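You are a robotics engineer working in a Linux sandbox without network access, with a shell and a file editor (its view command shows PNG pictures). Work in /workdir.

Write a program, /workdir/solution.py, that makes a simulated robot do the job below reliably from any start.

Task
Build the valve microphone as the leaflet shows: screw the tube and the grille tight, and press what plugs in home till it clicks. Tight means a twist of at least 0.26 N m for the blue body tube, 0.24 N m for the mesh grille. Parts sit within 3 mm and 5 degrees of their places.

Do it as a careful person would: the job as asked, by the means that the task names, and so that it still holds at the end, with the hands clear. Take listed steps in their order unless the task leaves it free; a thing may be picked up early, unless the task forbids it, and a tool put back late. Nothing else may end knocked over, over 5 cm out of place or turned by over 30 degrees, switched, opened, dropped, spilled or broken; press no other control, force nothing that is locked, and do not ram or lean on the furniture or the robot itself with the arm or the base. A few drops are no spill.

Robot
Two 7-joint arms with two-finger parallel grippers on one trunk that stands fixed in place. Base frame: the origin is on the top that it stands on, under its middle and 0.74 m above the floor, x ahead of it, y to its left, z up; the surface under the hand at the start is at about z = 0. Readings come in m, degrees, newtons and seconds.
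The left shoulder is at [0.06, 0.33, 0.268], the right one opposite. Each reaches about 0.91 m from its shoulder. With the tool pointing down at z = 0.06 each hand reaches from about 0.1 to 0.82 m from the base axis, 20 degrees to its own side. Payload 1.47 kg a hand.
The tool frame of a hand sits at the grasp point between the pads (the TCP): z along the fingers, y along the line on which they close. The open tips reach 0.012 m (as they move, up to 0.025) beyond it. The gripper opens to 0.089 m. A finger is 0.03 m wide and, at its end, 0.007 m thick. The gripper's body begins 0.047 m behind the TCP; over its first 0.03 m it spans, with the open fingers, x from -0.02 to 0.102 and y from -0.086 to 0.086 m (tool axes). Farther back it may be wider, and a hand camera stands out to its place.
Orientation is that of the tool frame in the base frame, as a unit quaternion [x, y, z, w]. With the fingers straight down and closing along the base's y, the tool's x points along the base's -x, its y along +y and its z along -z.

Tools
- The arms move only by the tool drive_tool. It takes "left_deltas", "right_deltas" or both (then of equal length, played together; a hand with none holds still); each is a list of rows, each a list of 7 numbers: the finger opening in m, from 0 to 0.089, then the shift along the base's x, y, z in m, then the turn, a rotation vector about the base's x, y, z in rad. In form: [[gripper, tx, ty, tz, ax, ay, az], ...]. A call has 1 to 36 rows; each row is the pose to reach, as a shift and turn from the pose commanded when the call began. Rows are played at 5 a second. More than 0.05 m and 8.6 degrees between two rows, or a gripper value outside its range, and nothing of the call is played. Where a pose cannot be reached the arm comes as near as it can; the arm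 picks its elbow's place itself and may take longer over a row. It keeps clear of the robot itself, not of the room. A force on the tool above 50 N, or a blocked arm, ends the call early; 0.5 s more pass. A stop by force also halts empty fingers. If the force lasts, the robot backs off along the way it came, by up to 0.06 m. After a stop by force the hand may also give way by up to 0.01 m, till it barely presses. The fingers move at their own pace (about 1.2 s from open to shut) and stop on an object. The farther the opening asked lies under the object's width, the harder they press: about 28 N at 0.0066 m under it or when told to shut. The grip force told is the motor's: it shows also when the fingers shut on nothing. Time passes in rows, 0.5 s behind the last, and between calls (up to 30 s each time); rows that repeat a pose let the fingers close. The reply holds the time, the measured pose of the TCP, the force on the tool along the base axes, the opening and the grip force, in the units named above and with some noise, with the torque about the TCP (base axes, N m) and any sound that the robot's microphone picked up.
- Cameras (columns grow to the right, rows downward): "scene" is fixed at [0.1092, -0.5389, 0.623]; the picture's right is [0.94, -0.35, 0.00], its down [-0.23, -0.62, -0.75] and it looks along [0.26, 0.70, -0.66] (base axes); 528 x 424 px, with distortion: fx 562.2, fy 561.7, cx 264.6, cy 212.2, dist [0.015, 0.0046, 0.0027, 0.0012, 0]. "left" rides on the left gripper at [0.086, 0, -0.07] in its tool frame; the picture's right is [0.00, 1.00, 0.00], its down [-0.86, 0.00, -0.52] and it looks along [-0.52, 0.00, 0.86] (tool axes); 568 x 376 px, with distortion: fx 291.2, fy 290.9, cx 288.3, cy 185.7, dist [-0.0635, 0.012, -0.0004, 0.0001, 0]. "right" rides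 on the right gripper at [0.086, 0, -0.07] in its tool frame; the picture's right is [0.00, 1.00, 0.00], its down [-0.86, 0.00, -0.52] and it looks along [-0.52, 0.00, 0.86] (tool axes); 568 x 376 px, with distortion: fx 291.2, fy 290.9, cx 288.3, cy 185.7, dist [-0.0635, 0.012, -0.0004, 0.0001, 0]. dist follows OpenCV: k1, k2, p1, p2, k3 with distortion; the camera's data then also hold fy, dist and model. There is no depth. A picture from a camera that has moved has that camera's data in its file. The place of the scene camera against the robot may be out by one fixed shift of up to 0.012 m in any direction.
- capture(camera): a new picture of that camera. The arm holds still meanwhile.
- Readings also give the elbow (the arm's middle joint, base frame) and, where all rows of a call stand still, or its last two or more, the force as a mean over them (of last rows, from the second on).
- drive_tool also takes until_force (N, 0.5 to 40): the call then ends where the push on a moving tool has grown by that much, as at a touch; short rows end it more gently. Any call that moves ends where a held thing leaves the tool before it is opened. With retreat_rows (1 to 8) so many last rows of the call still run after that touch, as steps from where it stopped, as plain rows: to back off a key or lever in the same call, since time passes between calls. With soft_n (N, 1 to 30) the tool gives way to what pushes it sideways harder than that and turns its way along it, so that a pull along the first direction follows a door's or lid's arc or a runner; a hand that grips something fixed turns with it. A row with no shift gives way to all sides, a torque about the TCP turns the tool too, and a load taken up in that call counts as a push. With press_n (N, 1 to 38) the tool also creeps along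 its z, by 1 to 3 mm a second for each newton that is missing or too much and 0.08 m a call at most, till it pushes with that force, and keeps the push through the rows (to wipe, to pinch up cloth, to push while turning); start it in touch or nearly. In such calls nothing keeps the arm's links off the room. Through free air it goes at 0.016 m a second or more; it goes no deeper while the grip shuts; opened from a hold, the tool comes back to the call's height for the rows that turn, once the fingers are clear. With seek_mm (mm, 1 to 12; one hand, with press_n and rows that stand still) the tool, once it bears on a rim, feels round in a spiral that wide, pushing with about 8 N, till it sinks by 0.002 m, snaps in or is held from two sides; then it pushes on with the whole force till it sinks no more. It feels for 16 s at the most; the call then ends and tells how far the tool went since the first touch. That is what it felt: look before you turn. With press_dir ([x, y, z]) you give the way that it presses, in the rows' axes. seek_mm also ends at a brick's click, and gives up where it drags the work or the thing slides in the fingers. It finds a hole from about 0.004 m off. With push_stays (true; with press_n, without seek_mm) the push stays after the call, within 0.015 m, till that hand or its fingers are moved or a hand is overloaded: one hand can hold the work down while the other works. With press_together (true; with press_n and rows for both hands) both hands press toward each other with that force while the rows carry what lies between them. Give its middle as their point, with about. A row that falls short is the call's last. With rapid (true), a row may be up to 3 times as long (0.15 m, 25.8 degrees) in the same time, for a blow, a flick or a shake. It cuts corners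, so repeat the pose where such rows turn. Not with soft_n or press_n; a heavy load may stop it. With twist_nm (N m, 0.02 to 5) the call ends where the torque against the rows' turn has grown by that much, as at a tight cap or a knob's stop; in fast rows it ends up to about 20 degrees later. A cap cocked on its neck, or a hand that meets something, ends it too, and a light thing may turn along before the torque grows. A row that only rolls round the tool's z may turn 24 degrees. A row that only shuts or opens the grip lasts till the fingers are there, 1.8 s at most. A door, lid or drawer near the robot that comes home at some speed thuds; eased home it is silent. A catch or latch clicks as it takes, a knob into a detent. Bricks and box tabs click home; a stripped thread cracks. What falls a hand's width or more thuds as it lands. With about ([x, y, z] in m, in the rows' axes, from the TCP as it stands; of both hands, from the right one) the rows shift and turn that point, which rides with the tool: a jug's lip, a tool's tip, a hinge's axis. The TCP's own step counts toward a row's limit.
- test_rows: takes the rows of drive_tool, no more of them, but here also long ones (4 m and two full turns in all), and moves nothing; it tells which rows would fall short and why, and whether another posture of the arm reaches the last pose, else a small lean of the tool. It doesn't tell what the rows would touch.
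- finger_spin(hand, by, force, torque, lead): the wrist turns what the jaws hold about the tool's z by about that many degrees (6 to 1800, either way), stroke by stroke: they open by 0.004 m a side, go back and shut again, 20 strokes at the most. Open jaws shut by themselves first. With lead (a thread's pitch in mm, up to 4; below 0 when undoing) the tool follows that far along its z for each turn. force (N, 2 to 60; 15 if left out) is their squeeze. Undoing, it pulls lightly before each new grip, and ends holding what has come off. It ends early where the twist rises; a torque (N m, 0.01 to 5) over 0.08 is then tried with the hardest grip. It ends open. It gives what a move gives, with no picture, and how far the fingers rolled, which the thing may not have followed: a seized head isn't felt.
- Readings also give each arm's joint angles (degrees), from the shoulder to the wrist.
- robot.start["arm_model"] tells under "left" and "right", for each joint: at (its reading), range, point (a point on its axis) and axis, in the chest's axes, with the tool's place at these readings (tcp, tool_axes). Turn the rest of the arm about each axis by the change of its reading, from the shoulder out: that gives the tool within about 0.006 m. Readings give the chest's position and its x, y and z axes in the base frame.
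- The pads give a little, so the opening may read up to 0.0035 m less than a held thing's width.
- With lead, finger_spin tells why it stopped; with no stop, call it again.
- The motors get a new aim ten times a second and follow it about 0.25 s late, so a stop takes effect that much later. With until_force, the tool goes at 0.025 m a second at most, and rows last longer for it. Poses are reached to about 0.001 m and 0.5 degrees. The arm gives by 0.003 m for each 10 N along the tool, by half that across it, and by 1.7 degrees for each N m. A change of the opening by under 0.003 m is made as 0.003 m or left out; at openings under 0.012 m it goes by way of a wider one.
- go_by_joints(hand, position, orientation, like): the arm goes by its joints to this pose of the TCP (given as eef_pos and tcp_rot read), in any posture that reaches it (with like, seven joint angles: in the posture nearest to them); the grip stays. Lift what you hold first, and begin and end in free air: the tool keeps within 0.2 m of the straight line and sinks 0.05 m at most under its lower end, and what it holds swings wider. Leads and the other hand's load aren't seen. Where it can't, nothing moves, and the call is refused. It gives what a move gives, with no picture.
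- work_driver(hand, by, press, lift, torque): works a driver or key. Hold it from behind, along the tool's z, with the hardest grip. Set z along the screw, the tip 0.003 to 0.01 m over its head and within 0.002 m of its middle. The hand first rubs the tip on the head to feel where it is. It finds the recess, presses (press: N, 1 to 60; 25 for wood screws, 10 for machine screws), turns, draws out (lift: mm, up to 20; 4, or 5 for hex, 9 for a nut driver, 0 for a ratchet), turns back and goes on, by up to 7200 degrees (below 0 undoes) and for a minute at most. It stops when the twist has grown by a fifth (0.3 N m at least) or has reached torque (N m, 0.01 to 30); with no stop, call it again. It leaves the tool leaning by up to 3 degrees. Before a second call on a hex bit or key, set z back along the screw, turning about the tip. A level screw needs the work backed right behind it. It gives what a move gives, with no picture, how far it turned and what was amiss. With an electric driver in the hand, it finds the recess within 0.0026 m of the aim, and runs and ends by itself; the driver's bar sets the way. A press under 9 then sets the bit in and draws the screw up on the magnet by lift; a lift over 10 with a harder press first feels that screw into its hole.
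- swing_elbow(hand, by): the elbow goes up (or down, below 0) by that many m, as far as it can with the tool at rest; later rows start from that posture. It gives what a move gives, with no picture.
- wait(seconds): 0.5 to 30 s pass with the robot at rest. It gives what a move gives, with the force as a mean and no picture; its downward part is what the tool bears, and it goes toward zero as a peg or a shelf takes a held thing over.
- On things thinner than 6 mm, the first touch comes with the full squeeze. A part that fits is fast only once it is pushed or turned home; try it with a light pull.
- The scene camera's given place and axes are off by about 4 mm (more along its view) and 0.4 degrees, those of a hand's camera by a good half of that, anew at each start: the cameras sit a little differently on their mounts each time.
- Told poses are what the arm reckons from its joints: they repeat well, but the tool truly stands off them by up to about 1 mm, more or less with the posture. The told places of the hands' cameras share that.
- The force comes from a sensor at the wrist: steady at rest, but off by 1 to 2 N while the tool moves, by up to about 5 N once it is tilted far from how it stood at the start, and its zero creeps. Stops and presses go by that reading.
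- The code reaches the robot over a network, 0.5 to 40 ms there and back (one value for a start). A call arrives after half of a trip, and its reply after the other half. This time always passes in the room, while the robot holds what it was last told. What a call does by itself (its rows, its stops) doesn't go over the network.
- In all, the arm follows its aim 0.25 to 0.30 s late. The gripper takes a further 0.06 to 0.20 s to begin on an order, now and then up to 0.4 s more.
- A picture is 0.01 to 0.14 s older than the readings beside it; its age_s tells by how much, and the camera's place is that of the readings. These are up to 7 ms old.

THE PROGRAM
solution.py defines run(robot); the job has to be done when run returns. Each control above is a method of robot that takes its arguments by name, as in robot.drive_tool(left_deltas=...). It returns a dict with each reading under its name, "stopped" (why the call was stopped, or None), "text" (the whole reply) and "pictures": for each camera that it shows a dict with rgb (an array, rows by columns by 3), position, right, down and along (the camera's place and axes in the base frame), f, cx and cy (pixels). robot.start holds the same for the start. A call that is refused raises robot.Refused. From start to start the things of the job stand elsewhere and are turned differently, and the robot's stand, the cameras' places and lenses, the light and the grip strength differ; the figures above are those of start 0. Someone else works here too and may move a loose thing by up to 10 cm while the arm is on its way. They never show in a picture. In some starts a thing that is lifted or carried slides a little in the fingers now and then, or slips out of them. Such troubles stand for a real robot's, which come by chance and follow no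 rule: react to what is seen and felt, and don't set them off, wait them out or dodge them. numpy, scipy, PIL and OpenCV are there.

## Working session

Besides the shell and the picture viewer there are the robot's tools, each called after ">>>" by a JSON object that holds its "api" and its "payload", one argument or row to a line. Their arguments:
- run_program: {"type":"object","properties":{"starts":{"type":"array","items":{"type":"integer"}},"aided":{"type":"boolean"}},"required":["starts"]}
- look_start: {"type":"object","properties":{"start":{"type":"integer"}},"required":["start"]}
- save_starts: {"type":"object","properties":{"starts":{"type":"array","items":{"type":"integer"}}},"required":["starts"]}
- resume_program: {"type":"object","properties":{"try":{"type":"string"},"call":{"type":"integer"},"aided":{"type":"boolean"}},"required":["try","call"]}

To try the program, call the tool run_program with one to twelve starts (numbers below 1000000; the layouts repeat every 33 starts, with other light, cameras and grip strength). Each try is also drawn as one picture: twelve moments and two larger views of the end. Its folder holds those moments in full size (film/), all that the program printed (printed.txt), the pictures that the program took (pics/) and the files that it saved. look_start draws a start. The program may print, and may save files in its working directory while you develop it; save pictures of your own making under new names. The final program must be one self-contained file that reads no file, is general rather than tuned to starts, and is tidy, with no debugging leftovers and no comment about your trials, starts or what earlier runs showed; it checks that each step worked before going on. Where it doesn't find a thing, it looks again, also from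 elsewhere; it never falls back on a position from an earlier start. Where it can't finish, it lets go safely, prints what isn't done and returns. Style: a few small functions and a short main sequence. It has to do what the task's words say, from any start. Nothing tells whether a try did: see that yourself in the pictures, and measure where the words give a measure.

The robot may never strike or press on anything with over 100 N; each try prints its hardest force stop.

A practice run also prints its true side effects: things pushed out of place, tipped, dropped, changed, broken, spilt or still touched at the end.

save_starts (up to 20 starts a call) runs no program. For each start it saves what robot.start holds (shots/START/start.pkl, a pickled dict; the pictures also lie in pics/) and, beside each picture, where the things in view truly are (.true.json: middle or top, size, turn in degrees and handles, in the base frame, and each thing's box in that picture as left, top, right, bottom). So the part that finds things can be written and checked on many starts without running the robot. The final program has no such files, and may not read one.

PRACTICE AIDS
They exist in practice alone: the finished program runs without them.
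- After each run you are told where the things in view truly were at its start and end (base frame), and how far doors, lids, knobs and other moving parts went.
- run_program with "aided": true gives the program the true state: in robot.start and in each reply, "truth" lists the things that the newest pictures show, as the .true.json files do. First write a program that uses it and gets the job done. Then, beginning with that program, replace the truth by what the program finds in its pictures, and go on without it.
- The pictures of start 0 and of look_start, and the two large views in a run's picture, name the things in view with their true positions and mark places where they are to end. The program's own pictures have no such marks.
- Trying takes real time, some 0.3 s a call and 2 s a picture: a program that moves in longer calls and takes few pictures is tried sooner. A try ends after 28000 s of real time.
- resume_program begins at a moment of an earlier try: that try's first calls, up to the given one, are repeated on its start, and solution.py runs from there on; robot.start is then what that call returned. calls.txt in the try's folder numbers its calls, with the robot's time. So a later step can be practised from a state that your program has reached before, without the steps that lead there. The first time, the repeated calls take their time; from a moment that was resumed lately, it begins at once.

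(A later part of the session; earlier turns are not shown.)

```bash
cd /workdir && cat src/00_head.py src/10_geometry.py src/20_parts.py src/30_vision.py
```

```text
"""Builds the valve microphone of the leaflet."""
from collections import namedtuple
from copy import copy
from functools import cache
from itertools import product

import cv2
import numpy as np
from numpy.linalg import inv, norm
from scipy.spatial import KDTree
from scipy.spatial.transform import Rotation

# ---------------------------------------------------------------- geometry

MM = 0.001
EYE = np.eye(4)
UP = EYE[2, :3]


def shift(x=0.0, y=0.0, z=0.0):
    T = np.eye(4)
    T[:3, 3] = x, y, z
    return T


def turn(axis, degrees):
    T = np.eye(4)
    T[:3, :3] = cv2.Rodrigues(EYE["xyz".index(axis), :3] * np.radians(degrees))[0]
    return T


def frame(position, z, x):
    """The pose at this position whose z is given and whose x lies as near as can be to x."""
    z = unit(z)
    x = unit(x - z * np.dot(x, z))
    T = shift(*position)
    T[:3, :3] = np.c_[x, np.cross(z, x), z]
    return T


def nudge(T, step):
    """T shifted by step[:3] and turned about its own origin by step[3:], both in the outer axes."""
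    out = shift(*(T[:3, 3] + step[:3]))
    out[:3, :3] = cv2.Rodrigues(np.array(step[3:], float))[0] @ T[:3, :3]
    return out


def step_between(A, B):
    """The step with which nudge takes A to B."""
    return np.r_[B[:3, 3] - A[:3, 3], Rotation.from_matrix(B[:3, :3] @ A[:3, :3].T).as_rotvec()]


def apply(T, points):
    return points @ np.swapaxes(T[..., :3, :3], -1, -2) + T[..., None, :3, 3]


def unit(v):
    return np.asarray(v) / (norm(v, axis=-1, keepdims=True) + 1e-12)


Shape = namedtuple("Shape", "paint pose half bore round taper rims")


def rod(paint, diameter, z0, z1, bore=0, top=None, at=(0, 0), axes=EYE, rims=(-1, 1)):
    """A cylinder, tube or cone along z, in mm."""
    top = diameter if top is None else top
    r = (diameter + top) / 4
    return Shape(paint, axes @ shift(*np.r_[at, (z0 + z1) / 2] * MM), np.array([r, r, (z1 - z0) / 2]) * MM,
                 np.array([bore, bore]) * MM / 2, True, (top - diameter) / 2 / (z1 - z0), rims)


def bar(paint, wx, wy, z0, z1, bore=(0, 0), at=(0, 0), axes=EYE, rims=(-1, 1)):
    """A box or a rectangular tube along z, in mm."""
    return Shape(paint, axes @ shift(*np.r_[at, (z0 + z1) / 2] * MM), np.array([wx, wy, z1 - z0]) * MM / 2,
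                 np.array(bore) * MM / 2, False, 0.0, rims)


def placed(shapes, T):
    return [s._replace(pose=T @ s.pose) for s in shapes]


class Solid:
    """A union of shapes that tells distances and what it hides."""

    def __init__(self, shapes):
        back = np.array([inv(s.pose) for s in shapes], np.float32)
        self.axes = back[:, :3, :3].transpose(1, 0, 2).reshape(-1, 3)
        self.origin = back[:, :3, 3].T.reshape(-1, 1)
        self.half = np.array([s.half for s in shapes], np.float32).T[..., None]
        self.bore = np.array([s.bore if s.bore[0] else (-1, -1) for s in shapes], np.float32).T[..., None]
        self.round = np.array([[s.round] for s in shapes])
        self.taper = np.array([[s.taper] for s in shapes], np.float32)

    def distance(self, points):
        """Signed distance of each point (any leading shape) to the nearest shape."""
        flat = points.reshape(-1, 3).astype(np.float32)
        out = np.concatenate([self._distance(flat[i:i + 4000]) for i in range(0, max(len(flat), 1), 4000)])
        return out.reshape(points.shape[:-1])

    def _distance(self, points):
        x, y, z = (self.axes @ points.T + self.origin).reshape(3, len(self.round), -1)
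        radius = np.sqrt(x * x + y * y)
        x = np.where(self.round, radius, np.abs(x))
        y = np.where(self.round, 0, np.abs(y))
        dx, dy, dz = x - self.half[0] - self.taper * z, y - self.half[1], np.abs(z) - self.half[2]
        dx = np.maximum(dx, np.minimum(self.bore[0] - x, self.bore[1] - y))
        outside = np.sqrt(np.maximum(dx, 0) ** 2 + np.maximum(dy, 0) ** 2 + np.maximum(dz, 0) ** 2)
        return (outside + np.minimum(np.maximum(np.maximum(dx, dy), dz), 0)).min(0)

    def hides(self, points, eye):
        """Which points can't be seen from the eye."""
        ray, length = unit(eye - points), norm(eye - points, axis=1)
        travel, hidden = np.full(len(points), 0.0004), np.zeros(len(points), bool)
        live = np.arange(len(points))
        while len(live):
            d = self.distance(points[live] + ray[live] * travel[live, None])
            hidden[live] = d < -0.0001
            travel[live] += np.maximum(d, 0) + 0.0004 + 0.03 * np.minimum(travel, length - travel)[live]
            live = live[~hidden[live] & (travel[live] < length[live] - 0.015)]
        return hidden


def loop(half, is_round, spacing):
    """Points round a circle or a rectangle in the plane z = 0, and their outward normals."""
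    if is_round:
        a = np.linspace(0, 2 * np.pi, max(12, int(2 * np.pi * half[0] / spacing)), endpoint=False)
        normals = np.c_[np.cos(a), np.sin(a), 0 * a]
        return normals * half[0], normals
    points, normals = [], []
    for k, sign in product((0, 1), (-1, 1)):
        along = spread(half[1 - k], spacing)[:, None] * EYE[1 - k, :3]
        points.append(along + sign * half[k] * EYE[k, :3])
        normals.append(np.tile(sign * EYE[k, :3], (len(along), 1)))
    return np.concatenate(points), np.concatenate(normals)


def spread(half, spacing):
    n = max(1, round(2 * half / spacing))
    return (np.arange(n) + 0.5) * 2 * half / n - half


def outline(shape, eye, spacing):
    """Points on a shape's edges and silhouette, with the edge's direction and the way into the shape."""
    up, half, lines = EYE[2, :3], shape.half, []
    for end in shape.rims:
        walls = [(half[:2] + shape.taper * end * half[2], 1)] + [(shape.bore, -1)] * bool(shape.bore[0])
        for size, side in walls:
            points, normals = loop(size, shape.round, spacing)
            lines.append((points + end * half[2] * up, np.cross(up, normals), -side * normals - end * up))
    z = spread(half[2], spacing)[:, None]
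    if shape.round:
        e = apply(inv(shape.pose), eye[None])[0]
        cosine = (half[0] + shape.taper * e[2]) / (np.hypot(e[0], e[1]) + 1e-9)
        angles = np.arctan2(e[1], e[0]) + np.array([-1, 1]) * np.arccos(cosine) if abs(cosine) < 1 else []
        corners = [half[0] * np.array([np.cos(a), np.sin(a), 0]) for a in angles]
    else:
        corners = [np.array([i * half[0], j * half[1], 0]) for i, j in product((-1, 1), repeat=2)]
    for corner in corners:
        way, one = up + shape.taper * unit(corner), np.ones_like(z)
        lines.append((corner + z * way, one * way, -one * unit(corner)))
    if not lines:
        return np.zeros((3, 0, 3))
    points, way, inward = (np.concatenate(x) for x in zip(*lines))
    return np.array([apply(shape.pose, points), way @ shape.pose[:3, :3].T, inward @ shape.pose[:3, :3].T])


def skin(shape, spacing):
    """Points spread evenly over a shape's outer surface."""
    half, patches = shape.half, []
    for z in spread(half[2], spacing):
        patches.append(loop(half[:2] + shape.taper * z, shape.round, spacing)[0] + [0, 0, z])
    for end in (-1, 1):
        size = half[:2] + shape.taper * end * half[2]
        grid = np.array(list(product(spread(size[0], spacing), spread(size[1], spacing), [end * half[2]])))
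        r = norm(grid[:, :2], axis=1)
        on = (r < size[0]) & (r >= shape.bore[0]) if shape.round else (np.abs(grid[:, :2]) >= shape.bore).any(1)
        patches.append(grid[on])
    return apply(shape.pose, np.concatenate(patches))


# ---------------------------------------------------------------- the things

FACING = turn("y", 90)

SHAPES = {
    "base": [rod("slate", 150, 0, 11.8), rod("steel", 40, 12, 20, top=24, rims=()), rod("black", 20, 20, 32, rims=()),
             rod("steel", 30, 32, 46, top=50, rims=()), rod("steel", 53, 46, 62, rims=(1,)),
             rod("steel", 44.7, 62, 77.6, rims=(-1,)), rod("red", 11.2, 77.6, 84, 6.3, at=(-9.85, 9.1)),
             rod("black", 13.4, 77.6, 84, 8.7, at=(-11.3, -7.6)), rod("white", 15.5, 77.6, 84, 10.3, at=(12.65, 0)),
             bar("brass", 7.4, 35.8, 77.6, 84, (2.4, 30.6)), bar("steel", 15, 20.9, 11.8, 35.3, (8.2, 14.1), at=(56.6, 0))],
    "beige board": [bar("beige", 210, 210, 0, 9), bar("wood", 16, 40, 9, 21, at=(50, -60))]
    + [rod("wood", bore + 11, 9, 15, bore, at=(-60, y)) for bore, y in ((10.4, 60), (6.4, -7), (8.4, -67))],
    "purple board": [bar("wood", 210, 250, 0, 8.5), bar("purple", 198, 238, 8, 9, rims=(1,)),
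                     bar("wood", 14.6, 20.8, 9, 33, (8.4, 14.4), at=(60, 8)), rod("wood", 4.8, 9, 16, at=(-60, -5))],
    "tube": [rod("blue", 51.8, 0, 80, 45.4), rod("steel", 46.4, 80, 96, 38.8)],
    "pop screen": [bar("black", 14.6, 20.6, 0, 24, (8.4, 14.4)), rod("black", 81, -3.5, 3.5, axes=shift(z=0.0645) @ FACING)],
    "post": [bar("steel", 7.8, 13.9, 0, 125)],
    "grille": [rod("steel", 54.2, 0, 13.5, 46.9), rod("mesh", 53, 13.5, 46, rims=()), rod("mesh", 53, 46, 55, top=50, rims=()),
               rod("mesh", 50, 55, 62, top=38.6, rims=()), rod("mesh", 38.6, 62, 66, top=14, rims=())],
    "circuit board": [bar("green", 1.6, 30, 0, 76), bar("white", 11.6, 22, 74.6, 88.6), rod("gold", 4.8, 88.6, 96)],
    "rubber ring": [rod("rubber", 55, 0, 6.5, 46)],
    "brass ring": [rod("brass", 56.4, 0, 6.4, 47.2)],
    "capsule": [rod("black", 11.8, 0, 10), rod("ivory", 32, -6, 6, axes=shift(z=0.025) @ FACING),
                rod("foil", 24.7, -6.1, 6.1, axes=shift(z=0.025) @ FACING)],
    "capacitor": [rod("gold", 6, 0, 6.6), rod("red", 10.5, 6.6, 42.6)],
    "transformer": [rod("gold", 8, 0, 6.5), rod("copper", 13.9, 6.5, 28.5)],
    "valve": [rod("gold", 10, 0, 6.5), rod("white", 16, 6.5, 15.5), rod("mesh", 10, 15.5, 42, rims=()),
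              rod("steel", 13.4, 42, 47, rims=()), rod("steel", 13.4, 47, 52, top=6, rims=()),
              rod("glass", 16, 15.5, 47, rims=()), rod("glass", 16, 47, 54, top=7, rims=())],
}

HOLDERS = {"valve": ("beige board", -60, 60), "capacitor": ("beige board", -60, -7), "transformer": ("beige board", -60, -67),
           "circuit board": ("beige board", 50, -60), "capsule": ("purple board", -60, -5), "post": ("purple board", 60, 8),
           "pop screen": ("purple board", 60, -75)}


def finger_tip(opening):
    """How far beyond the TCP the finger tips stand; they swing on links of 55 mm."""
    return np.sqrt(0.055 ** 2 - (opening / 2 - 0.009) ** 2) - 0.030


def fingers(opening, rounding=1.7):
    """The two finger tips, as short as their rounded corners make them look, then the thicker parts behind them."""
    w, tip = opening / 2 / MM, finger_tip(opening) / MM
    slabs = ((29.4, 0.1, 7.6, 40, rounding), (33, 3, 13, 40, 14), (34, 3, 37, 70, 36))
    return [bar("black", wide, outer - inner, tip - back, tip - front, at=(0, side * (w + (inner + outer) / 2)), rims=(1,))
            for wide, inner, outer, back, front in slabs for side in (-1, 1)]


def gripper(opening):
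    w, tip = opening / 2 / MM, finger_tip(opening) / MM
    return fingers(opening, 0) + [bar("black", 40, 2 * w + 96, tip - 85, tip - 72), bar("black", 42, 104, -70, -47),
                               bar("black", 76, 104, -150, -70), bar("black", 26, 36, -120, -80, at=(-46, 0)),
                               bar("black", 26, 44, -96, -66, at=(91, 0)), bar("black", 60, 30, -128, -88, at=(62, 0))]


CAMERA = frame([0.0857, 0, -0.0711], [-0.517, 0, 0.856], [0, 1, 0])


# ---------------------------------------------------------------- seeing

SWELL = 0.3  # pixels by which all of a thing's edges may seem to lie farther out or in


def colours(rgb):
    """Redness, yellowness and lightness of each pixel, all as logarithms."""
    return np.log(rgb + np.float32(8)) @ np.float32([[1, 0, 1 / 3], [-1, 1, 1 / 3], [0, -1, 1 / 3]])


def colour_cast(picture):
    """The camera's cast in this light, as a factor for each channel, judged by the table's wood."""
    seen = colours(picture["rgb"]).reshape(-1, 3)
    wood = seen[(np.abs(seen - WOOD) < [0.14, 0.18, 0.7]).all(1)]
    red, yellow, _ = np.median(np.r_[wood, [WOOD] * 500], axis=0) - WOOD
    return np.exp([red, 0, -yellow])


class View:
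    """A hand camera's picture, with the place that it was taken from."""

    def __init__(self, picture, pose, fingers, cast):
        self.pose, self.fingers = pose, fingers
        self.focal = np.array([picture["f"], picture["fy"]])
        self.centre = np.array([picture["cx"], picture["cy"]])
        self.dist = picture["dist"]
        self.rgb = cv2.GaussianBlur(picture["rgb"].astype(np.float32), (0, 0), 0.6) / np.float32(cast)
        self.size = np.array(self.rgb.shape[1::-1])
        self.colours = colours(self.rgb)
        self.grounds = {paint: self._density(paint) for paint in ("wood", "beige", "purple")}
        self.strange = 0.01 + 0.1 * self._density("steel")
        self.blind = self.covered(fingers)
        self.maps = {}

    def pixels(self, points):
        """Pixels of points given in the camera's axes."""
        depth = np.maximum(points[..., 2], 0.001)
        x, y = np.clip(points[..., 0] / depth, -1.5, 1.5), np.clip(points[..., 1] / depth, -1.5, 1.5)
        r2 = x * x + y * y
        k1, k2, p1, p2, _ = self.dist
        scale = 1 + r2 * (k1 + k2 * r2) + 2 * (p2 * x + p1 * y)
        (fx, fy), (cx, cy) = self.focal.tolist(), self.centre.tolist()
        return np.stack([cx + fx * (x * scale + p2 * r2), cy + fy * (y * scale + p1 * r2)], axis=-1)

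    def project(self, points):
        return self.pixels(apply(inv(self.pose).astype(points.dtype), points))

    def ground(self, pixels, z):
        """The points at height z that these pixels show."""
        xy = (np.asarray(pixels, float) - self.centre) / self.focal
        xy = cv2.undistortPoints(xy.reshape(-1, 1, 2), np.eye(3), np.array(self.dist))[:, 0]
        rays = np.c_[xy, np.ones(len(xy))] @ self.pose[:3, :3].T
        return self.pose[:3, 3] + rays * (z - self.pose[2, 3]) / np.minimum(rays[:, 2:], -0.05)

    def shows(self, pixels, margin=2):
        return ((pixels > margin) & (pixels < self.size - 1 - margin)).all(-1)

    def covered(self, shapes):
        """The pixels that these shapes cover, and the picture's border."""
        mask = np.ones(self.size[::-1], np.uint8)
        mask[1:-1, 1:-1] = 0
        for shape in shapes:
            points = apply(inv(self.pose), skin(shape, shape.half.max() / 5))
            if (points[:, 2] > 0.02).sum() > 2:
                hull = cv2.convexHull(np.int32(np.rint(self.pixels(points[points[:, 2] > 0.02]))))
                cv2.polylines(cv2.fillConvexPoly(mask, hull, 1), [hull], True, 1, 4)
        return mask > 0

    def without(self, shapes):
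        """The same view, blind where these shapes stand."""
        view = copy(self)
        view.blind = self.blind | self.covered(shapes)
        return view

    def _density(self, paint):
        total = 0
        for share, *tone in np.float32(PAINTS[paint]) / 100:
            mean, sd = np.reshape(tone, (2, 3))
            total = total + share / sd.prod() / 16 * np.exp(-0.5 * np.square((self.colours - mean) / sd) @ np.ones(3, np.float32))
        return total

    def likeness(self, paint):
        """For each pixel, from 0 to 1, how much more it looks like this paint than like the table or a board."""
        if paint not in self.maps:
            density = self._density(paint)
            self.maps[paint] = density / (density + self.strange + sum(d for p, d in self.grounds.items() if p != paint))
        return self.maps[paint]


def sample(image, pixels):
    flat = pixels.reshape(-1, pixels.shape[-2], 2).astype(np.float32)
    values = cv2.remap(image, flat, None, cv2.INTER_LINEAR, borderMode=cv2.BORDER_REPLICATE)
    return values.reshape(pixels.shape[:-1] + image.shape[2:])


class Sight:
    """The edges that some shapes should show in one view, and the picture's contrast across them."""

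    def __init__(self, view, shapes, to_camera, screen, reach):
        eye = inv(to_camera)[:3, 3]
        spacings = [4 * norm(s.pose[:3, 3] - eye) / view.focal[0] * max(1, s.half.max() / 0.03) for s in shapes]
        lines = [outline(s, eye, spacing) for s, spacing in zip(shapes, spacings)]
        owner = np.repeat(np.arange(len(shapes)), [line.shape[1] for line in lines])
        points, way, inward = np.concatenate(lines, axis=1)
        at, ahead, inside = (view.pixels(apply(to_camera, points + 1e-4 * d)) for d in (0, way, inward))
        keep = view.shows(at, 3)
        opaque = [s for s in shapes + placed(screen, inv(to_camera) @ inv(view.pose)) if s.paint != "glass"]
        keep[keep] = ~Solid(opaque).hides(points[keep], eye)
        along = unit(ahead - at)[keep]
        normal = along @ [[0, 1], [-1, 0]]
        self.view, self.points, self.at, self.owner = view, points[keep], at[keep], owner[keep]
        self.normal = normal * np.where((normal * (inside - at)[keep]).sum(1) > 0, -1, 1)[:, None]
        self.offsets = np.arange(-reach, reach + 0.1, 0.5)
        self.contrast = np.zeros((0, len(self.offsets)))
        if keep.any():
            self.contrast = self._contrast([s.paint for s in shapes], along)

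    def _contrast(self, paints, along):
        offsets = np.arange(self.offsets[0] - 4, self.offsets[-1] + 4.1, 0.5)
        line = self.at[:, None] + offsets[:, None] * self.normal[:, None]
        strip = line + np.array([-1.2, 0, 1.2])[:, None, None, None] * along[:, None]
        rgb = sample(self.view.rgb, strip).mean(0)[:, 6:-6]
        change, level = rgb[:, 4:] - rgb[:, :-4], (rgb[:, 4:] + rgb[:, :-4]) / 2 + 10
        shading = unit(level) * (change * unit(level)).sum(2, keepdims=True)
        contrast = norm(2.5 * (change - shading) + shading, axis=2) / (cv2.blur(norm(level, axis=2), (9, 1)) + 30)
        for k in np.unique(self.owner):
            like = cv2.blur(sample(self.view.likeness(paints[k]), strip[:, self.owner == k]).mean(0), (5, 1))
            within, beyond = 0.3 + 0.7 * like[:, 4:-12], 1 - 0.7 * like[:, 14:-2]
            contrast[self.owner == k] *= within * beyond / beyond.max(1, keepdims=True)
        return contrast

    def slide(self, to_camera):
        """How many pixels each edge point has moved outward if the shapes stand at this pose."""
        return ((self.view.pixels(apply(to_camera, self.points)) - self.at) * self.normal).sum(1)


def align(targets, doubt, reaches=(8, 3, 2), ties=None):
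    """Fits unknowns of the given standard deviations so that edges lie where the pictures show them.

    Each target is (view, shapes, a function from the unknowns to the shapes' pose in the camera, other shapes
    in the way); ties(unknowns) should come near zero too. Returns the unknowns and each target's share of edges found."""
    doubt = np.asarray(doubt, float)
    x, identity = np.zeros(len(doubt)), np.eye(len(doubt))
    for reach in reaches:
        sights = [Sight(view, shapes, pose(x * doubt), screen, reach + 1) for view, shapes, pose, screen in targets]
        contrast = np.concatenate([s.contrast for s in sights])
        if len(contrast) < 6:
            return x * doubt, np.zeros(len(targets))
        owner = np.repeat(np.eye(len(targets)), [len(s.at) for s in sights], axis=0)
        J = np.concatenate([np.array([s.slide(t[2]((x + 0.01 * e) * doubt)) for e in identity]).T / 0.01
                            for s, t in zip(sights, targets)])
        step = np.r_[best_overlap(J, contrast, x, reach) if reach > 3 else 0 * x, np.zeros(len(targets))]
        J = np.c_[J, SWELL * owner]
        slack, K = np.zeros(1), np.zeros((1, len(step)))
        if ties and reach <= 3:
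            slack = ties(x * doubt)
            K = np.array([(ties((x + 0.05 * e) * doubt) - slack) / 0.05 for e in identity] + [0 * slack] * len(targets)).T
        for blur in (1.5, 1.0, 0.7, 0.7):
            offset, strength = nearest_edges(contrast, sights[0].offsets, J @ step, blur)
            weight, hold = strength / (1 + ((offset - J @ step) / blur) ** 2) ** 2, 1 / (1 + ((slack + K @ step) / 4) ** 2)
            step = np.linalg.solve(J.T * weight @ J + K.T * hold @ K + np.eye(len(step)),
                                   J.T @ (weight * offset) - K.T @ (hold * slack) - np.r_[x, np.zeros(len(targets))])
        x = x + step[:len(x)]
    return x * doubt, (strength * np.exp(-(offset - J @ step) ** 2 / 1.5)) @ owner / (owner.sum(0) + 6 / len(targets))


def best_overlap(J, contrast, x, reach):
    """A random search for the step that lays the most edge points on contrast."""
    random = np.random.default_rng(0)
    rows = random.permutation(len(J))[:400]
    table = cv2.GaussianBlur(contrast[rows] / (contrast[rows] + 0.15), (7, 1), 1.5)
    table[:, [0, -1]] = np.median(table, axis=1, keepdims=True)
    J, middle = J[rows], table.shape[1] // 2
    gains, ways = np.linalg.eigh(J.T @ J / len(J))
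    scale = ways * np.minimum(1.2, 0.4 * reach / np.sqrt(np.abs(gains) + 1e-9))
    steps = np.zeros((1, len(x)))
    for width, keep in ((1, 40), (0.4, 20), (0.2, 8), (0.1, 1)):
        parents = steps[random.integers(len(steps), size=1000)]
        steps = np.r_[steps, parents + width * random.normal(size=parents.shape) @ scale.T]
        columns = np.clip(np.rint(2 * steps @ J.T).astype(int) + middle, 0, 2 * middle)
        merit = table[np.arange(len(J)), columns].mean(1) - 0.002 * ((x + steps) ** 2).sum(1)
        steps = steps[np.argsort(-merit)[:keep]]
    return steps[0]


def nearest_edges(contrast, offsets, expected, blur):
    """For each edge point the offset of the best peak of contrast near the expected one, and its strength."""
    left, middle, right = contrast[:, :-2], contrast[:, 1:-1], contrast[:, 2:]
    peaks = offsets[1:-1] + 0.25 * np.clip((left - right) / np.minimum(left - 2 * middle + right, -1e-9), -1, 1)
    strength = np.where((middle >= left) & (middle > right), middle ** 2 / (middle ** 2 + 0.1 ** 2), 0)
    best = (strength * np.exp(-0.5 * ((peaks - expected[:, None]) / (1.5 * blur)) ** 2)).argmax(1)
    rows = np.arange(len(best))
    return peaks[rows, best], strength[rows, best]


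def fit(shapes, T, views, doubt, others=(), reaches=(8, 3, 2), ties=None):
    """The pose near T at which the shapes match the views, and the share of their edges found.

    The doubt holds three shifts in mm and three turns in degrees along the shapes' own axes."""
    pivot = shift(*middle_of(shapes))

    def moved(x):
        return T @ nudge(pivot, x) @ inv(pivot)

    targets = [(v, shapes, lambda x, back=inv(v.pose): back @ moved(x), v.fingers + list(others)) for v in views]
    x, found = align(targets, spans(doubt), reaches, ties and (lambda x: ties(moved(x))))
    return moved(x), found @ found / (found.sum() + 1e-9)


def spans(*doubts):
    return np.concatenate([np.r_[np.array(d[:3]) * MM, np.radians(d[3:])] for d in doubts]) + 1e-7


def middle_of(shapes):
    return np.average([s.pose[:3, 3] for s in shapes], axis=0, weights=[s.half.prod() for s in shapes])
```

```bash
cd /workdir && cat src/40_finding.py src/50_robot.py src/55_grips.py
```

```text
# ---------------------------------------------------------------- finding things

RANDOM = np.random.default_rng(0)
TABLE = np.array([[0.10, -0.66], [0.56, 0.72]])
FLAT = ("beige board", "purple board", "base")


@cache
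def surface(name, glass=True):
    """Points on a thing's outside, and for each the number of the shape that it lies on."""
    shapes = [s for s in SHAPES[name] if glass or s.paint != "glass"]
    patches = [skin(s, max(0.0015, s.half.max() / 12)) for s in shapes]
    points, owner = np.concatenate(patches), np.repeat(np.arange(len(shapes)), [len(p) for p in patches])
    outside = Solid(shapes).distance(points) > -0.00005
    return points[outside], owner[outside]


@cache
def resting(name, way):
    """The pose of a thing that stands (way 0), lies (1) or stands on its head (2) with its middle over the origin."""
    T = turn("y", 90 * way)
    points = apply(T, surface(name)[0])
    return shift(*-(points.min(0) + points.max(0))[:2] / 2, -points[:, 2].min()) @ T


@cache
def probes(name, way):
    """Pairs of a point that shows on a resting thing and a point in the air beside it, and the shapes that they belong to."""
    T, (points, owner) = resting(name, way), surface(name, glass=False)
    points, shapes = apply(T, points), placed(SHAPES[name][:owner.max() + 1], T)
    seen = ~Solid(shapes).hides(points, RANDOM.normal([0, 0, 0.4], 0.12, points.shape))
    area = np.array([max(0.0015, s.half.max() / 12) ** 2 for s in shapes]) * np.bincount(owner, seen)
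    weight = seen * np.sqrt(area)[owner] / np.bincount(owner, seen).clip(1)[owner]
    on = RANDOM.choice(len(points), 90, p=weight / weight.sum())
    on[:8] = RANDOM.choice(np.flatnonzero(seen & (owner == area.argmax())), 8)
    painted = np.flatnonzero(np.array([s.paint != "wood" for s in shapes])[owner])
    around = RANDOM.uniform(points.min(0) - 0.01, points.max(0) + 0.01, (20000, 3))
    gap, nearest = KDTree(points[painted, :2]).query(around[:, :2])
    around[:, 2] = np.minimum(points[painted[nearest], 2], points[seen, 2].mean())
    beside = np.flatnonzero((np.abs(gap - 0.0065) < 0.003) & (Solid(shapes).distance(around) > 0.001))[:90]
    return apply(inv(T), np.stack([points[on], around[beside]], axis=1)), np.c_[owner[on], owner[painted[nearest[beside]]]]


def colour_match(name, way, poses, views, count=None):
    """For each pose, from -1 to 1: how much more the thing's paints show on it than beside it."""
    points, owner = (x[:count] for x in probes(name, way))
    points = apply(poses.astype(np.float32), np.float32(points).reshape(-1, 3))
    total, seen, least = np.zeros((3,) + points.shape[:2], np.float32)
    for view in views:
        column, row = np.moveaxis(np.clip(view.project(points) + 0.5, 0, view.size - 1).astype(int), -1, 0)
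        like = np.array([view.likeness(s.paint) for s in SHAPES[name]])[owner.ravel(), row, column]
        shown = ~view.blind[row, column]
        total, seen, least = total + like * shown, seen + shown, np.maximum(least, (1 - like) * shown)
    on, beside = (total - 0.5 * seen) / np.maximum(seen, 1), least - 0.5 * (seen > 0)
    return on[:, ::2].mean(1) + beside[:, 1::2].mean(1) * (count is None or count > 2)


def guesses(name, way, views, area):
    """The few poses in this area at which a resting thing best suits the colours, found by a narrowing random search."""
    loose = name not in FLAT
    size = np.ptp(surface(name)[0], axis=0).max()
    spread = np.array([0.002 + size / 20, 0.002 + size / 20, 0.003 * loose, 0.3, 0.12 * loose, 0.12 * loose])

    def poses(x):
        T = np.tile(EYE, (len(x), 1, 1))
        T[:, :3, :3], T[:, :3, 3] = Rotation.from_euler("ZYX", x[:, 3:]).as_matrix(), x[:, :3]
        return T @ resting(name, way)

    def best(x, keep, count=None):
        merit = colour_match(name, way, poses(x), views, count) - ((x[:, 2] - 0.005 * loose) / 0.045) ** 2 - 0.3 * (x[:, 4:] ** 2).sum(1)
        merit += 0.04 * np.cos(x[:, 3]) * name.endswith("board") * (not loose)
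        return x[np.argsort(-merit)[:keep]]

    def thinned(x, apart, keep):
        close = norm(x[:, None, :2] - x[:, :2], axis=2) < apart
        return x[np.tril(close, -1).sum(1) < keep]

    count = int(np.ptp(area, axis=0).prod() * (3e5 if loose else 3e4)) + 2000
    x = RANDOM.uniform(np.r_[area[0], 0, 0, 0, 0], np.r_[area[1], 0.009 * loose, 2 * np.pi, 0, 0], (count, 6))
    x = best(best(best(x, count // 6, 2), count // 60 + 200, 10), 300)
    for width in (1.2, 1, 1, 0.7, 0.5, 0.4, 0.25):
        x = thinned(x, 0.03, 8)[:40]
        young = np.repeat(x, 16, axis=0)
        young += width * spread * RANDOM.normal(size=young.shape)
        young[::4, 3] += RANDOM.integers(1, 4, len(young) // 4) * np.pi / 2 * (width > 0.4)
        x = best(np.r_[x, young], 300)
    return poses(thinned(x, 0.03, 1)[:3])


def ways(name):
    return (0,) if name in FLAT or "ring" in name else (0, 1, 2) if name in ("tube", "grille") else (0, 1)


def way_of(T):
    return int(np.round(np.arccos(np.clip(T[2, 2], -1, 1)) / (np.pi / 2)))


def shapes_of(poses, but=()):
    return [s for name, T in poses.items() if name not in but for s in placed(SHAPES[name], T)]


def holder(name, known):
    """The pose of a part that stands in its holder, if it has one on a known board."""
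    board, x, y = HOLDERS.get(name, (None, 0, 0))
    return known[board] @ shift(x * MM, y * MM, 0.009) if board in known else None


def settle(name, T, views, known):
    """Fits a thing that rests near T, among the known ones, to the views. Gives its pose and a merit from 0 to 1."""
    views = [v for v in views if v.shows(v.project(apply(T, middle_of(SHAPES[name])[None])), -20)[0]]
    others, stand = shapes_of(known, [name]), holder(name, known)
    if not views:
        return T, 0.0
    if name in FLAT:
        T, found = fit(SHAPES[name], T, views, (4, 4, 0.3, 0, 0, 6), tall(others))
    elif stand is not None and way_of(T) == 0 and norm((T - stand)[:3, 3]) < 0.007:
        board = placed(SHAPES[HOLDERS[name][0]], inv(stand) @ known[HOLDERS[name][0]])
        stand, _ = fit(SHAPES[name] + board, stand, views, (1.5, 1.5, 0.5, 0, 0, 0.5), tall(others), (5, 3))
        T, found = fit(SHAPES[name], stand, views, (0.5, 0.5, 0.3, 0.7, 0.7, 3), tall(others), (3, 2))
        return T, 2 * colour_match(name, 0, T[None], views)[0] * np.sqrt(found)
    else:
        T, found = fit(SHAPES[name], T, views, (3, 3, 3, 6, 6, 6), tall(others), ties=support(name, T, others))
    return T, np.sqrt(max(colour_match(name, way_of(T), T[None], views)[0], 0) * found) - 0.15 * (stand is not None and way_of(T) == 0)


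def support(name, T, others):
    """A function of a thing's pose that is zero where the thing touches something on every side of its middle."""
    points = surface(name)[0]
    offsets = (points - middle_of(SHAPES[name])) @ T[:3, :3].T
    level = frame([0, 0, 0], UP, T[:3, 2] + 0.1 * T[:3, 0])[:3, :2]
    sides = np.r_[level.T, -level.T] @ offsets.T > -0.002
    solid = Solid(list(others) + [bar("wood", 4000, 4000, -50, 0)])

    def gaps(pose):
        return np.where(sides, solid.distance(apply(pose, points)), 1).min(1) / 0.0006

    return gaps


def tall(shapes):
    return [s for s in shapes if s.pose[2, 3] + s.half.max() * (s.half[2] > 0.006) > 0.025]


def search(name, views, known, area=TABLE):
    """Candidates (pose, merit) for a thing that rests in this area or in its holder, the best first."""
    views = [view.without(tall(shapes_of(known, [name]))) for view in views]
    options = [(colour_match(name, way, T[None], views)[0], T) for way in ways(name) for T in guesses(name, way, views, area)]
    options.sort(key=lambda option: -option[0])
    poses = [T for match, T in options[:4] if match > options[0][0] - 0.25] + [holder(name, known)]
    return sorted((settle(name, T, views, known) for T in poses if T is not None), key=lambda result: -result[1])


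# ---------------------------------------------------------------- the robot

OPEN, SHUT = 0.089, 0.0
NEVER = 100
STIFFNESS = np.array([1500, 1500, 1000, 1000, 1000, 800, 800])  # of the joints, in N m for each radian


class Trouble(Exception):
    """A step did not work."""


class Arm:
    """The kinematics of one arm, for many postures at once. Angles are in radians."""

    def __init__(self, model, chest):
        self.at, self.limits = np.radians(model["at"]), np.radians(model["range"]).T
        self.limits[0, 1] = np.radians(-55)  # the upper arm isn't to lean far back into unseen room
        self.axes, self.points = unit(np.array(model["axis"])), np.array(model["point"]) + chest
        self.tool = frame(np.array(model["tcp"]) + chest, model["tool_axes"][2], model["tool_axes"][0])

    def chain(self, joints):
        """The tool's pose, and a point on each joint's axis with that axis."""
        steps = np.tile(EYE, (len(joints), 7, 1, 1))
        turns = Rotation.from_rotvec(((joints - self.at)[..., None] * self.axes).reshape(-1, 3))
        steps[..., :3, :3] = turns.as_matrix().reshape(-1, 7, 3, 3)
        steps[..., :3, 3] = self.points - (steps[..., :3, :3] @ self.points[..., None])[..., 0]
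        for k in range(1, 7):
            steps[:, k] = steps[:, k - 1] @ steps[:, k]
        axes = (steps[..., :3, :3] @ self.axes[..., None])[..., 0]
        return steps[:, 6] @ self.tool, apply(steps, self.points[:, None])[:, :, 0], axes

    def balls(self, joints):
        """The middles of balls of 50 mm radius that make up the arm from the elbow to the wrist."""
        tool, points, _ = self.chain(joints)
        points = np.concatenate([points, (tool @ shift(z=-0.25))[:, None, :3, 3]], axis=1)
        return np.concatenate([np.linspace(points[:, a], points[:, b], n, endpoint=False, axis=1)
                               for a, b, n in ((2, 3, 1), (3, 4, 5), (4, 7, 1), (7, 6, 2), (6, 6, 1))], axis=1)

    def give(self, joints, force):
        """The shift and turn by which the tool gives way to this force on it."""
        tool, points, axes = (x[0] for x in self.chain(joints[None]))
        J = np.c_[np.cross(axes, tool[:3, 3] - points), axes].T
        return J @ (force @ J[:3] / STIFFNESS)

    def limbs(self, joints):
        points = self.chain(joints[None])[1][0]
        return [rod("black", width, -60, norm(b - a) / MM + more, axes=frame(a, b - a, [0.5, 0.6, 0.7]))
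                for a, b, width, more in zip(points[[1, 3, 4]], points[[3, 4, 6]], (190, 150, 130), (60, 60, 0))]

    def solve(self, targets, like=None):
        """Joint angles for each target, near `like` or else in the easiest posture, and a cost for the strain."""
        if like is not None:
            return self._descend(targets, np.broadcast_to(like, (len(targets), 7)), False)
        wrist = targets[:, :3, 3] - 0.15 * targets[:, :3, 2] - self.points[0]
        seeds = np.radians([[0, 10, 0, 120, 0, 50, 0], [-22, 5, 26, 150, 158, -25, 0], [22, 5, -26, 150, -158, -25, 0]])
        joints, targets = np.repeat(seeds, len(targets), axis=0), np.tile(targets, (len(seeds), 1, 1))
        joints[:, 0] += np.tile(np.arctan2(wrist[:, 1], wrist[:, 0]) * self.axes[0, 2], len(seeds))
        tool, _, axes = self.chain(joints)
        joints[:, 6] = (steps_to(tool, targets)[:, 3:] * axes[:, 6]).sum(1)
        joints, strain = self._descend(targets, joints, True)
        best = strain.reshape(len(seeds), -1).argmin(0) * len(wrist) + np.arange(len(wrist))
        return joints[best], strain[best]

    def _descend(self, targets, joints, afresh):
        low, high = self.limits + np.radians([[3], [-3]])
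        for k in range(40):
            tool, points, axes = self.chain(joints)
            miss = steps_to(tool, targets) * [1, 1, 1, 0.3, 0.3, 0.3]
            J = np.concatenate([np.cross(axes, tool[:, None, :3, 3] - points), 0.3 * axes], axis=2).transpose(0, 2, 1)
            bound = np.arange(7) < (6 if afresh and k < 12 else 7)
            crowding = (np.maximum(joints - high + 0.2, 0) - np.maximum(low + 0.2 - joints, 0)) * bound
            wish = -(crowding + joints * [0, 0, 0.2, 0, 0.03, 0, 0] * afresh) * (k < 32)
            lack = miss[..., None] - J @ wish[..., None]
            step = wish + (J.transpose(0, 2, 1) @ np.linalg.solve(J @ J.transpose(0, 2, 1) + 2e-4 * np.eye(6), lack))[..., 0]
            joints = joints + step / np.maximum(1, np.abs(step).max(1, keepdims=True) / 0.4)
            joints = np.where(bound, np.clip(joints, low, high), (joints + np.pi) % (2 * np.pi) - np.pi)
        strain = 40 * (crowding ** 2).sum(1) + 0.3 * joints[:, 2] ** 2 + 0.25 * joints[:, 4] ** 2
        return joints, np.where(norm(miss, axis=1) < 0.0007, strain, NEVER)


def steps_to(poses, targets):
    turns = Rotation.from_matrix(targets[:, :3, :3] @ poses[:, :3, :3].transpose(0, 2, 1))
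    return np.c_[targets[:, :3, 3] - poses[:, :3, 3], turns.as_rotvec()]


class Hand:
    """One arm with its gripper and camera: what it last read, what it holds, and its plain moves."""

    def __init__(self, robot, side):
        self.robot, self.side, self.sign = robot, side, 1 if side == "left" else -1
        self.arm = Arm(robot.start["arm_model"][side], np.array(robot.start["chest position"]))
        self.cast, self.mount = colour_cast(robot.start["pictures"][side]), EYE
        self.grip, self.load, self.held, self.other = OPEN, None, EYE, None
        self.read(robot.start)

    def read(self, reply):
        self.pose = shift(*reply[self.side + "_eef_pos"])
        self.pose[:3, :3] = Rotation.from_quat(reply[self.side + "_tcp_rot"]).as_matrix()
        self.joints = np.radians(reply[self.side + "_joint angles"])
        self.opening = reply[self.side + "_opening"]
        self.force = np.array(reply.get(self.side + "_mean force", reply[self.side + "_force"]))
        self.torque = np.array(reply[self.side + "_torque"])

    def call(self, control, **arguments):
        reply = getattr(self.robot, control)(**arguments)
        self.read(reply)
        self.other.read(reply)
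        return reply

    def play(self, steps, **options):
        rows = [[float(self.grip)] + [float(x) for x in step] for step in steps]
        return self.call("drive_tool", **{self.side + "_deltas": rows}, **options)

    def move(self, target, pace=0.025, rest=1, **options):
        """Goes straight to the target with so many metres a row. Tells whether nothing stopped it."""
        while True:
            step = step_between(self.pose, target)
            count = int(max(norm(step[:3]) / pace, norm(step[3:]) / 0.12)) + 1
            shares = np.minimum(np.arange(1, count + rest + 1) / count, 1)[:36]
            reply = self.play(shares[:, None] * step, **options)
            if reply["stopped"] or shares[-1] == 1 or norm(step_between(self.pose, target)) > norm(step) - 0.005:
                return not reply["stopped"]

    def move_exactly(self, target, pace=0.025):
        self.move(target, pace, rest=2)
        for _ in range(3):
            miss = step_between(self.pose, target)
            if norm(miss[:3]) > 0.0003 or norm(miss[3:]) > 0.006:
                self.play([0.6 * miss] * 2)

        if abs(opening - self.grip) > 0.0005:
            self.grip = np.clip(opening, SHUT, OPEN)
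            self.play(np.zeros((3, 6)))

    def reach(self, target, grasp):
        """Feels its way to a grasp; after a touch it leaves room for the fingers to close."""
        if not self.move(target, 0.002, until_force=5):
            growth = finger_tip(grasp.width) - finger_tip(self.opening)
            self.move(self.pose @ shift(z=-0.001 - max(growth, 0)), 0.002)

    def grasp(self, name, held, width):
        """Closes on a part of this width that lies at `held` in the tool's frame."""
        self.set_grip(width - 0.0015 if name == "rubber ring" else SHUT)
        if not -0.004 < self.opening - width < 0.002:
            raise Trouble(f"the fingers did not close on the {name} as they should")
        self.load, self.held = name, held

    def release(self, gap):
        self.load = None
        self.set_grip(self.opening + 2 * gap)

    def swing(self, joints):
        """Goes by the joints to this posture. Tells whether the robot took the order."""
        pose = self.arm.chain(joints[None])[0][0]
        try:
            self.call("go_by_joints", hand=self.side, position=pose[:3, 3].tolist(), like=np.degrees(joints).tolist(),
                      orientation=Rotation.from_matrix(pose[:3, :3]).as_quat().tolist())
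        except self.robot.Refused:
            return False
        return True

    def look(self):
        self.call("wait", seconds=0.5)
        picture = self.robot.capture(camera=self.side)["pictures"][self.side]
        return View(picture, self.pose @ CAMERA @ self.mount, placed(fingers(self.opening), self.pose), self.cast)

    def calibrate(self, views):
        """Finds how the camera truly sits on the hand from the finger tips in these views, and corrects the views."""
        tips = [(v, v.fingers[:2], lambda x, v=v: inv(v.pose @ nudge(EYE, x)), v.fingers[2:]) for v in views]
        offset = nudge(EYE, align(tips, spans((2, 2, 4, 0, 0, 0.25)), (14, 6, 3, 2))[0])
        self.mount = self.mount @ offset
        for view in views:
            view.pose = view.pose @ offset
            view.blind = view.covered(view.fingers)

    def shapes(self):
        """The gripper and what it holds, where they are."""
        return placed(gripper(self.opening), self.pose) + placed(SHAPES.get(self.load, []), self.pose @ self.held)

    def body(self):
        return self.shapes() + self.arm.limbs(self.joints)


# ---------------------------------------------------------------- grips

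DOWN = turn("y", 180)
ROUND = tuple(range(0, 360, 15))
THREADED = ("tube", "grille")
Grasp = namedtuple("Grasp", "pose width gap cost kind")

# How a part is held for fitting: width, rolls round its axis, and heights on it of the finger tips, best first.
TOP_GRIPS = {
    "transformer": [(13.9, ROUND, (17, 18.5, 20, 21.5))],
    "capacitor": [(10.5, ROUND, (30.5, 32, 34))],
    "valve": [(16, ROUND, (30, 33, 36))],
    "circuit board": [(11.6, (90, 270), (73, 76)), (22, (0, 180), (77.5,))],
    "rubber ring": [(55, ROUND, (0.5, 2))],
    "tube": [(51.8, ROUND, (52, 58, 64))],
    "brass ring": [(56.4, ROUND, (0.5, 2, 3.5))],
    "capsule": [(32, (0, 180), (17, 20, 22))],
    "grille": [(53, ROUND, (22, 28, 34))],
    "post": [(13.9, (0, 180), (102, 110)), (7.8, (90, 270), (102, 110))],
    "pop screen": [(7, (90, 270), (82, 88))],
}
# How a lying part is taken across: width, rolls, heights on it up to which the fingers reach, and how far they pass its axis.
SIDE_GRIPS = {
    "transformer": [(13.9, ROUND, (15.5, 14, 17), (6, 4.5, 3))],
    "capacitor": [(10.5, ROUND, (27, 22, 17), (4.5, 3.5, 2.5))],
    "valve": [(16, ROUND, (27, 22, 32), (7, 5, 3.5))],
    "circuit board": [(30, (0, 180), (68, 60, 50, 40, 30), (6, 4.5, 3, 2, 1.2))],
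    "tube": [(51.8, ROUND, (46, 38, 54, 30), (14, 9, 5))],
    "capsule": [(11.8, (0, 180), (8.5, 7), (5, 3.5))],
    "grille": [(54, ROUND, (18, 24, 12), (14, 9, 5))],
    "post": [(13.9, (0, 180), (78, 60), (3, 2)), (7.8, (90, 270), (78, 60), (6, 4))],
    "pop screen": [(20.6, (0, 180), (20, 16), (6, 4))],
}


def grasp(width, gap, cost, roll, pitch, height, across=0.0, depth=0.0):
    """A grasp in a part's frame: the point of its axis at this height lies so far across the pads and behind their tips."""
    at_pads = shift(across * MM, 0, finger_tip(width * MM) - depth * MM)
    return Grasp(turn("z", roll) @ shift(z=height * MM) @ turn("y", pitch) @ DOWN @ inv(at_pads),
                 width * MM, gap * MM, cost, (width, pitch))


@cache
def top_grasps(name):
    """Grasps for fitting a part, the upright ones cheapest."""
    pitches = {0: 0, -14: 1.5, 14: 1.5, -28: 4, 28: 4}
    if name in THREADED:
        pitches = {0: 0}
    elif name == "rubber ring":  # by the corners of slanted fingers, since it goes down past all that stands on the head
        pitches = {-40: 0.3, 54: 0}
    return [grasp(width, gap, 0.4 * k + 0.3 * j + 0.1 * (6 - gap) + cost, roll, pitch, tip, -15 * np.sign(pitch) * ("ring" in name))
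            for k, (width, rolls, tips) in enumerate(TOP_GRIPS[name])
            for (j, tip), roll, (pitch, cost), gap in product(enumerate(tips), rolls, pitches.items(), (6, 3.5))]


@cache
def side_grasps(name):
    options = []
    for width, rolls, edges, depths in SIDE_GRIPS.get(name, []):
        for (j, edge), (k, depth), roll, side, lean, gap in product(enumerate(edges), enumerate(depths), rolls, (-1, 1),
                                                                    (0, -12, 12, -24, 24), (6, 3.5)):
            slant = np.tan(np.radians(lean))
            edge -= max(slant * depth, -slant * (width / 2 + 6))
            cost = 0.25 * j + 2 * (1 - depth / depths[0]) + abs(lean) / 12 + 0.15 * (6 - gap)
            if (side, lean) != (1, -24):  # there the camera would be in the other hand's way
                options.append(grasp(width, gap, cost, roll, side * (90 + lean), edge, 15 * side, depth))
    return options


@cache
def foot_grasps(name):
    """Grasps for a part that stands on its head."""
    width = SIDE_GRIPS[name][0][0]
    return [grasp(width, 6, abs(pitch) / 25, roll, 180 + pitch, 17) for roll, pitch in product(ROUND, (0, -15, 15))]


@cache
def cloud(opening):
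    """Points on the gripper, opened by so many mm, and the room that each should have."""
    shapes = gripper(min(opening * MM, OPEN))
    fineness = [(0.004, 0.003)] * 2 + [(0.008, 0.003)] * 2 + [(0.014, 0.008)] * 2 + [(0.021, 0.012)] * 6
    patches = [skin(shape, spacing) for shape, (spacing, _) in zip(shapes, fineness)]
    return np.concatenate(patches), np.repeat([margin for _, margin in fineness], [len(p) for p in patches])


def crowding(room, margin):
    """A cost for each row of clearances: nothing where all have their margin, 10 at a touch."""
    return 10 * np.square(np.maximum(1 - room / margin, 0)).reshape(len(room), -1).max(1)


def cheapest(cost, further):
    """The index with the least cost + further(indices), and that sum. The second part is only worked out where it may matter."""
    best, least = None, NEVER
    order = np.argsort(cost)
    for chunk in np.array_split(order, len(order) // 80 + 1):
        if not len(chunk) or cost[chunk[0]] >= least:
            break
        total = cost[chunk] + further(chunk)
        if total.min() < least:
            best, least = chunk[total.argmin()], total.min()
    return best, least
```

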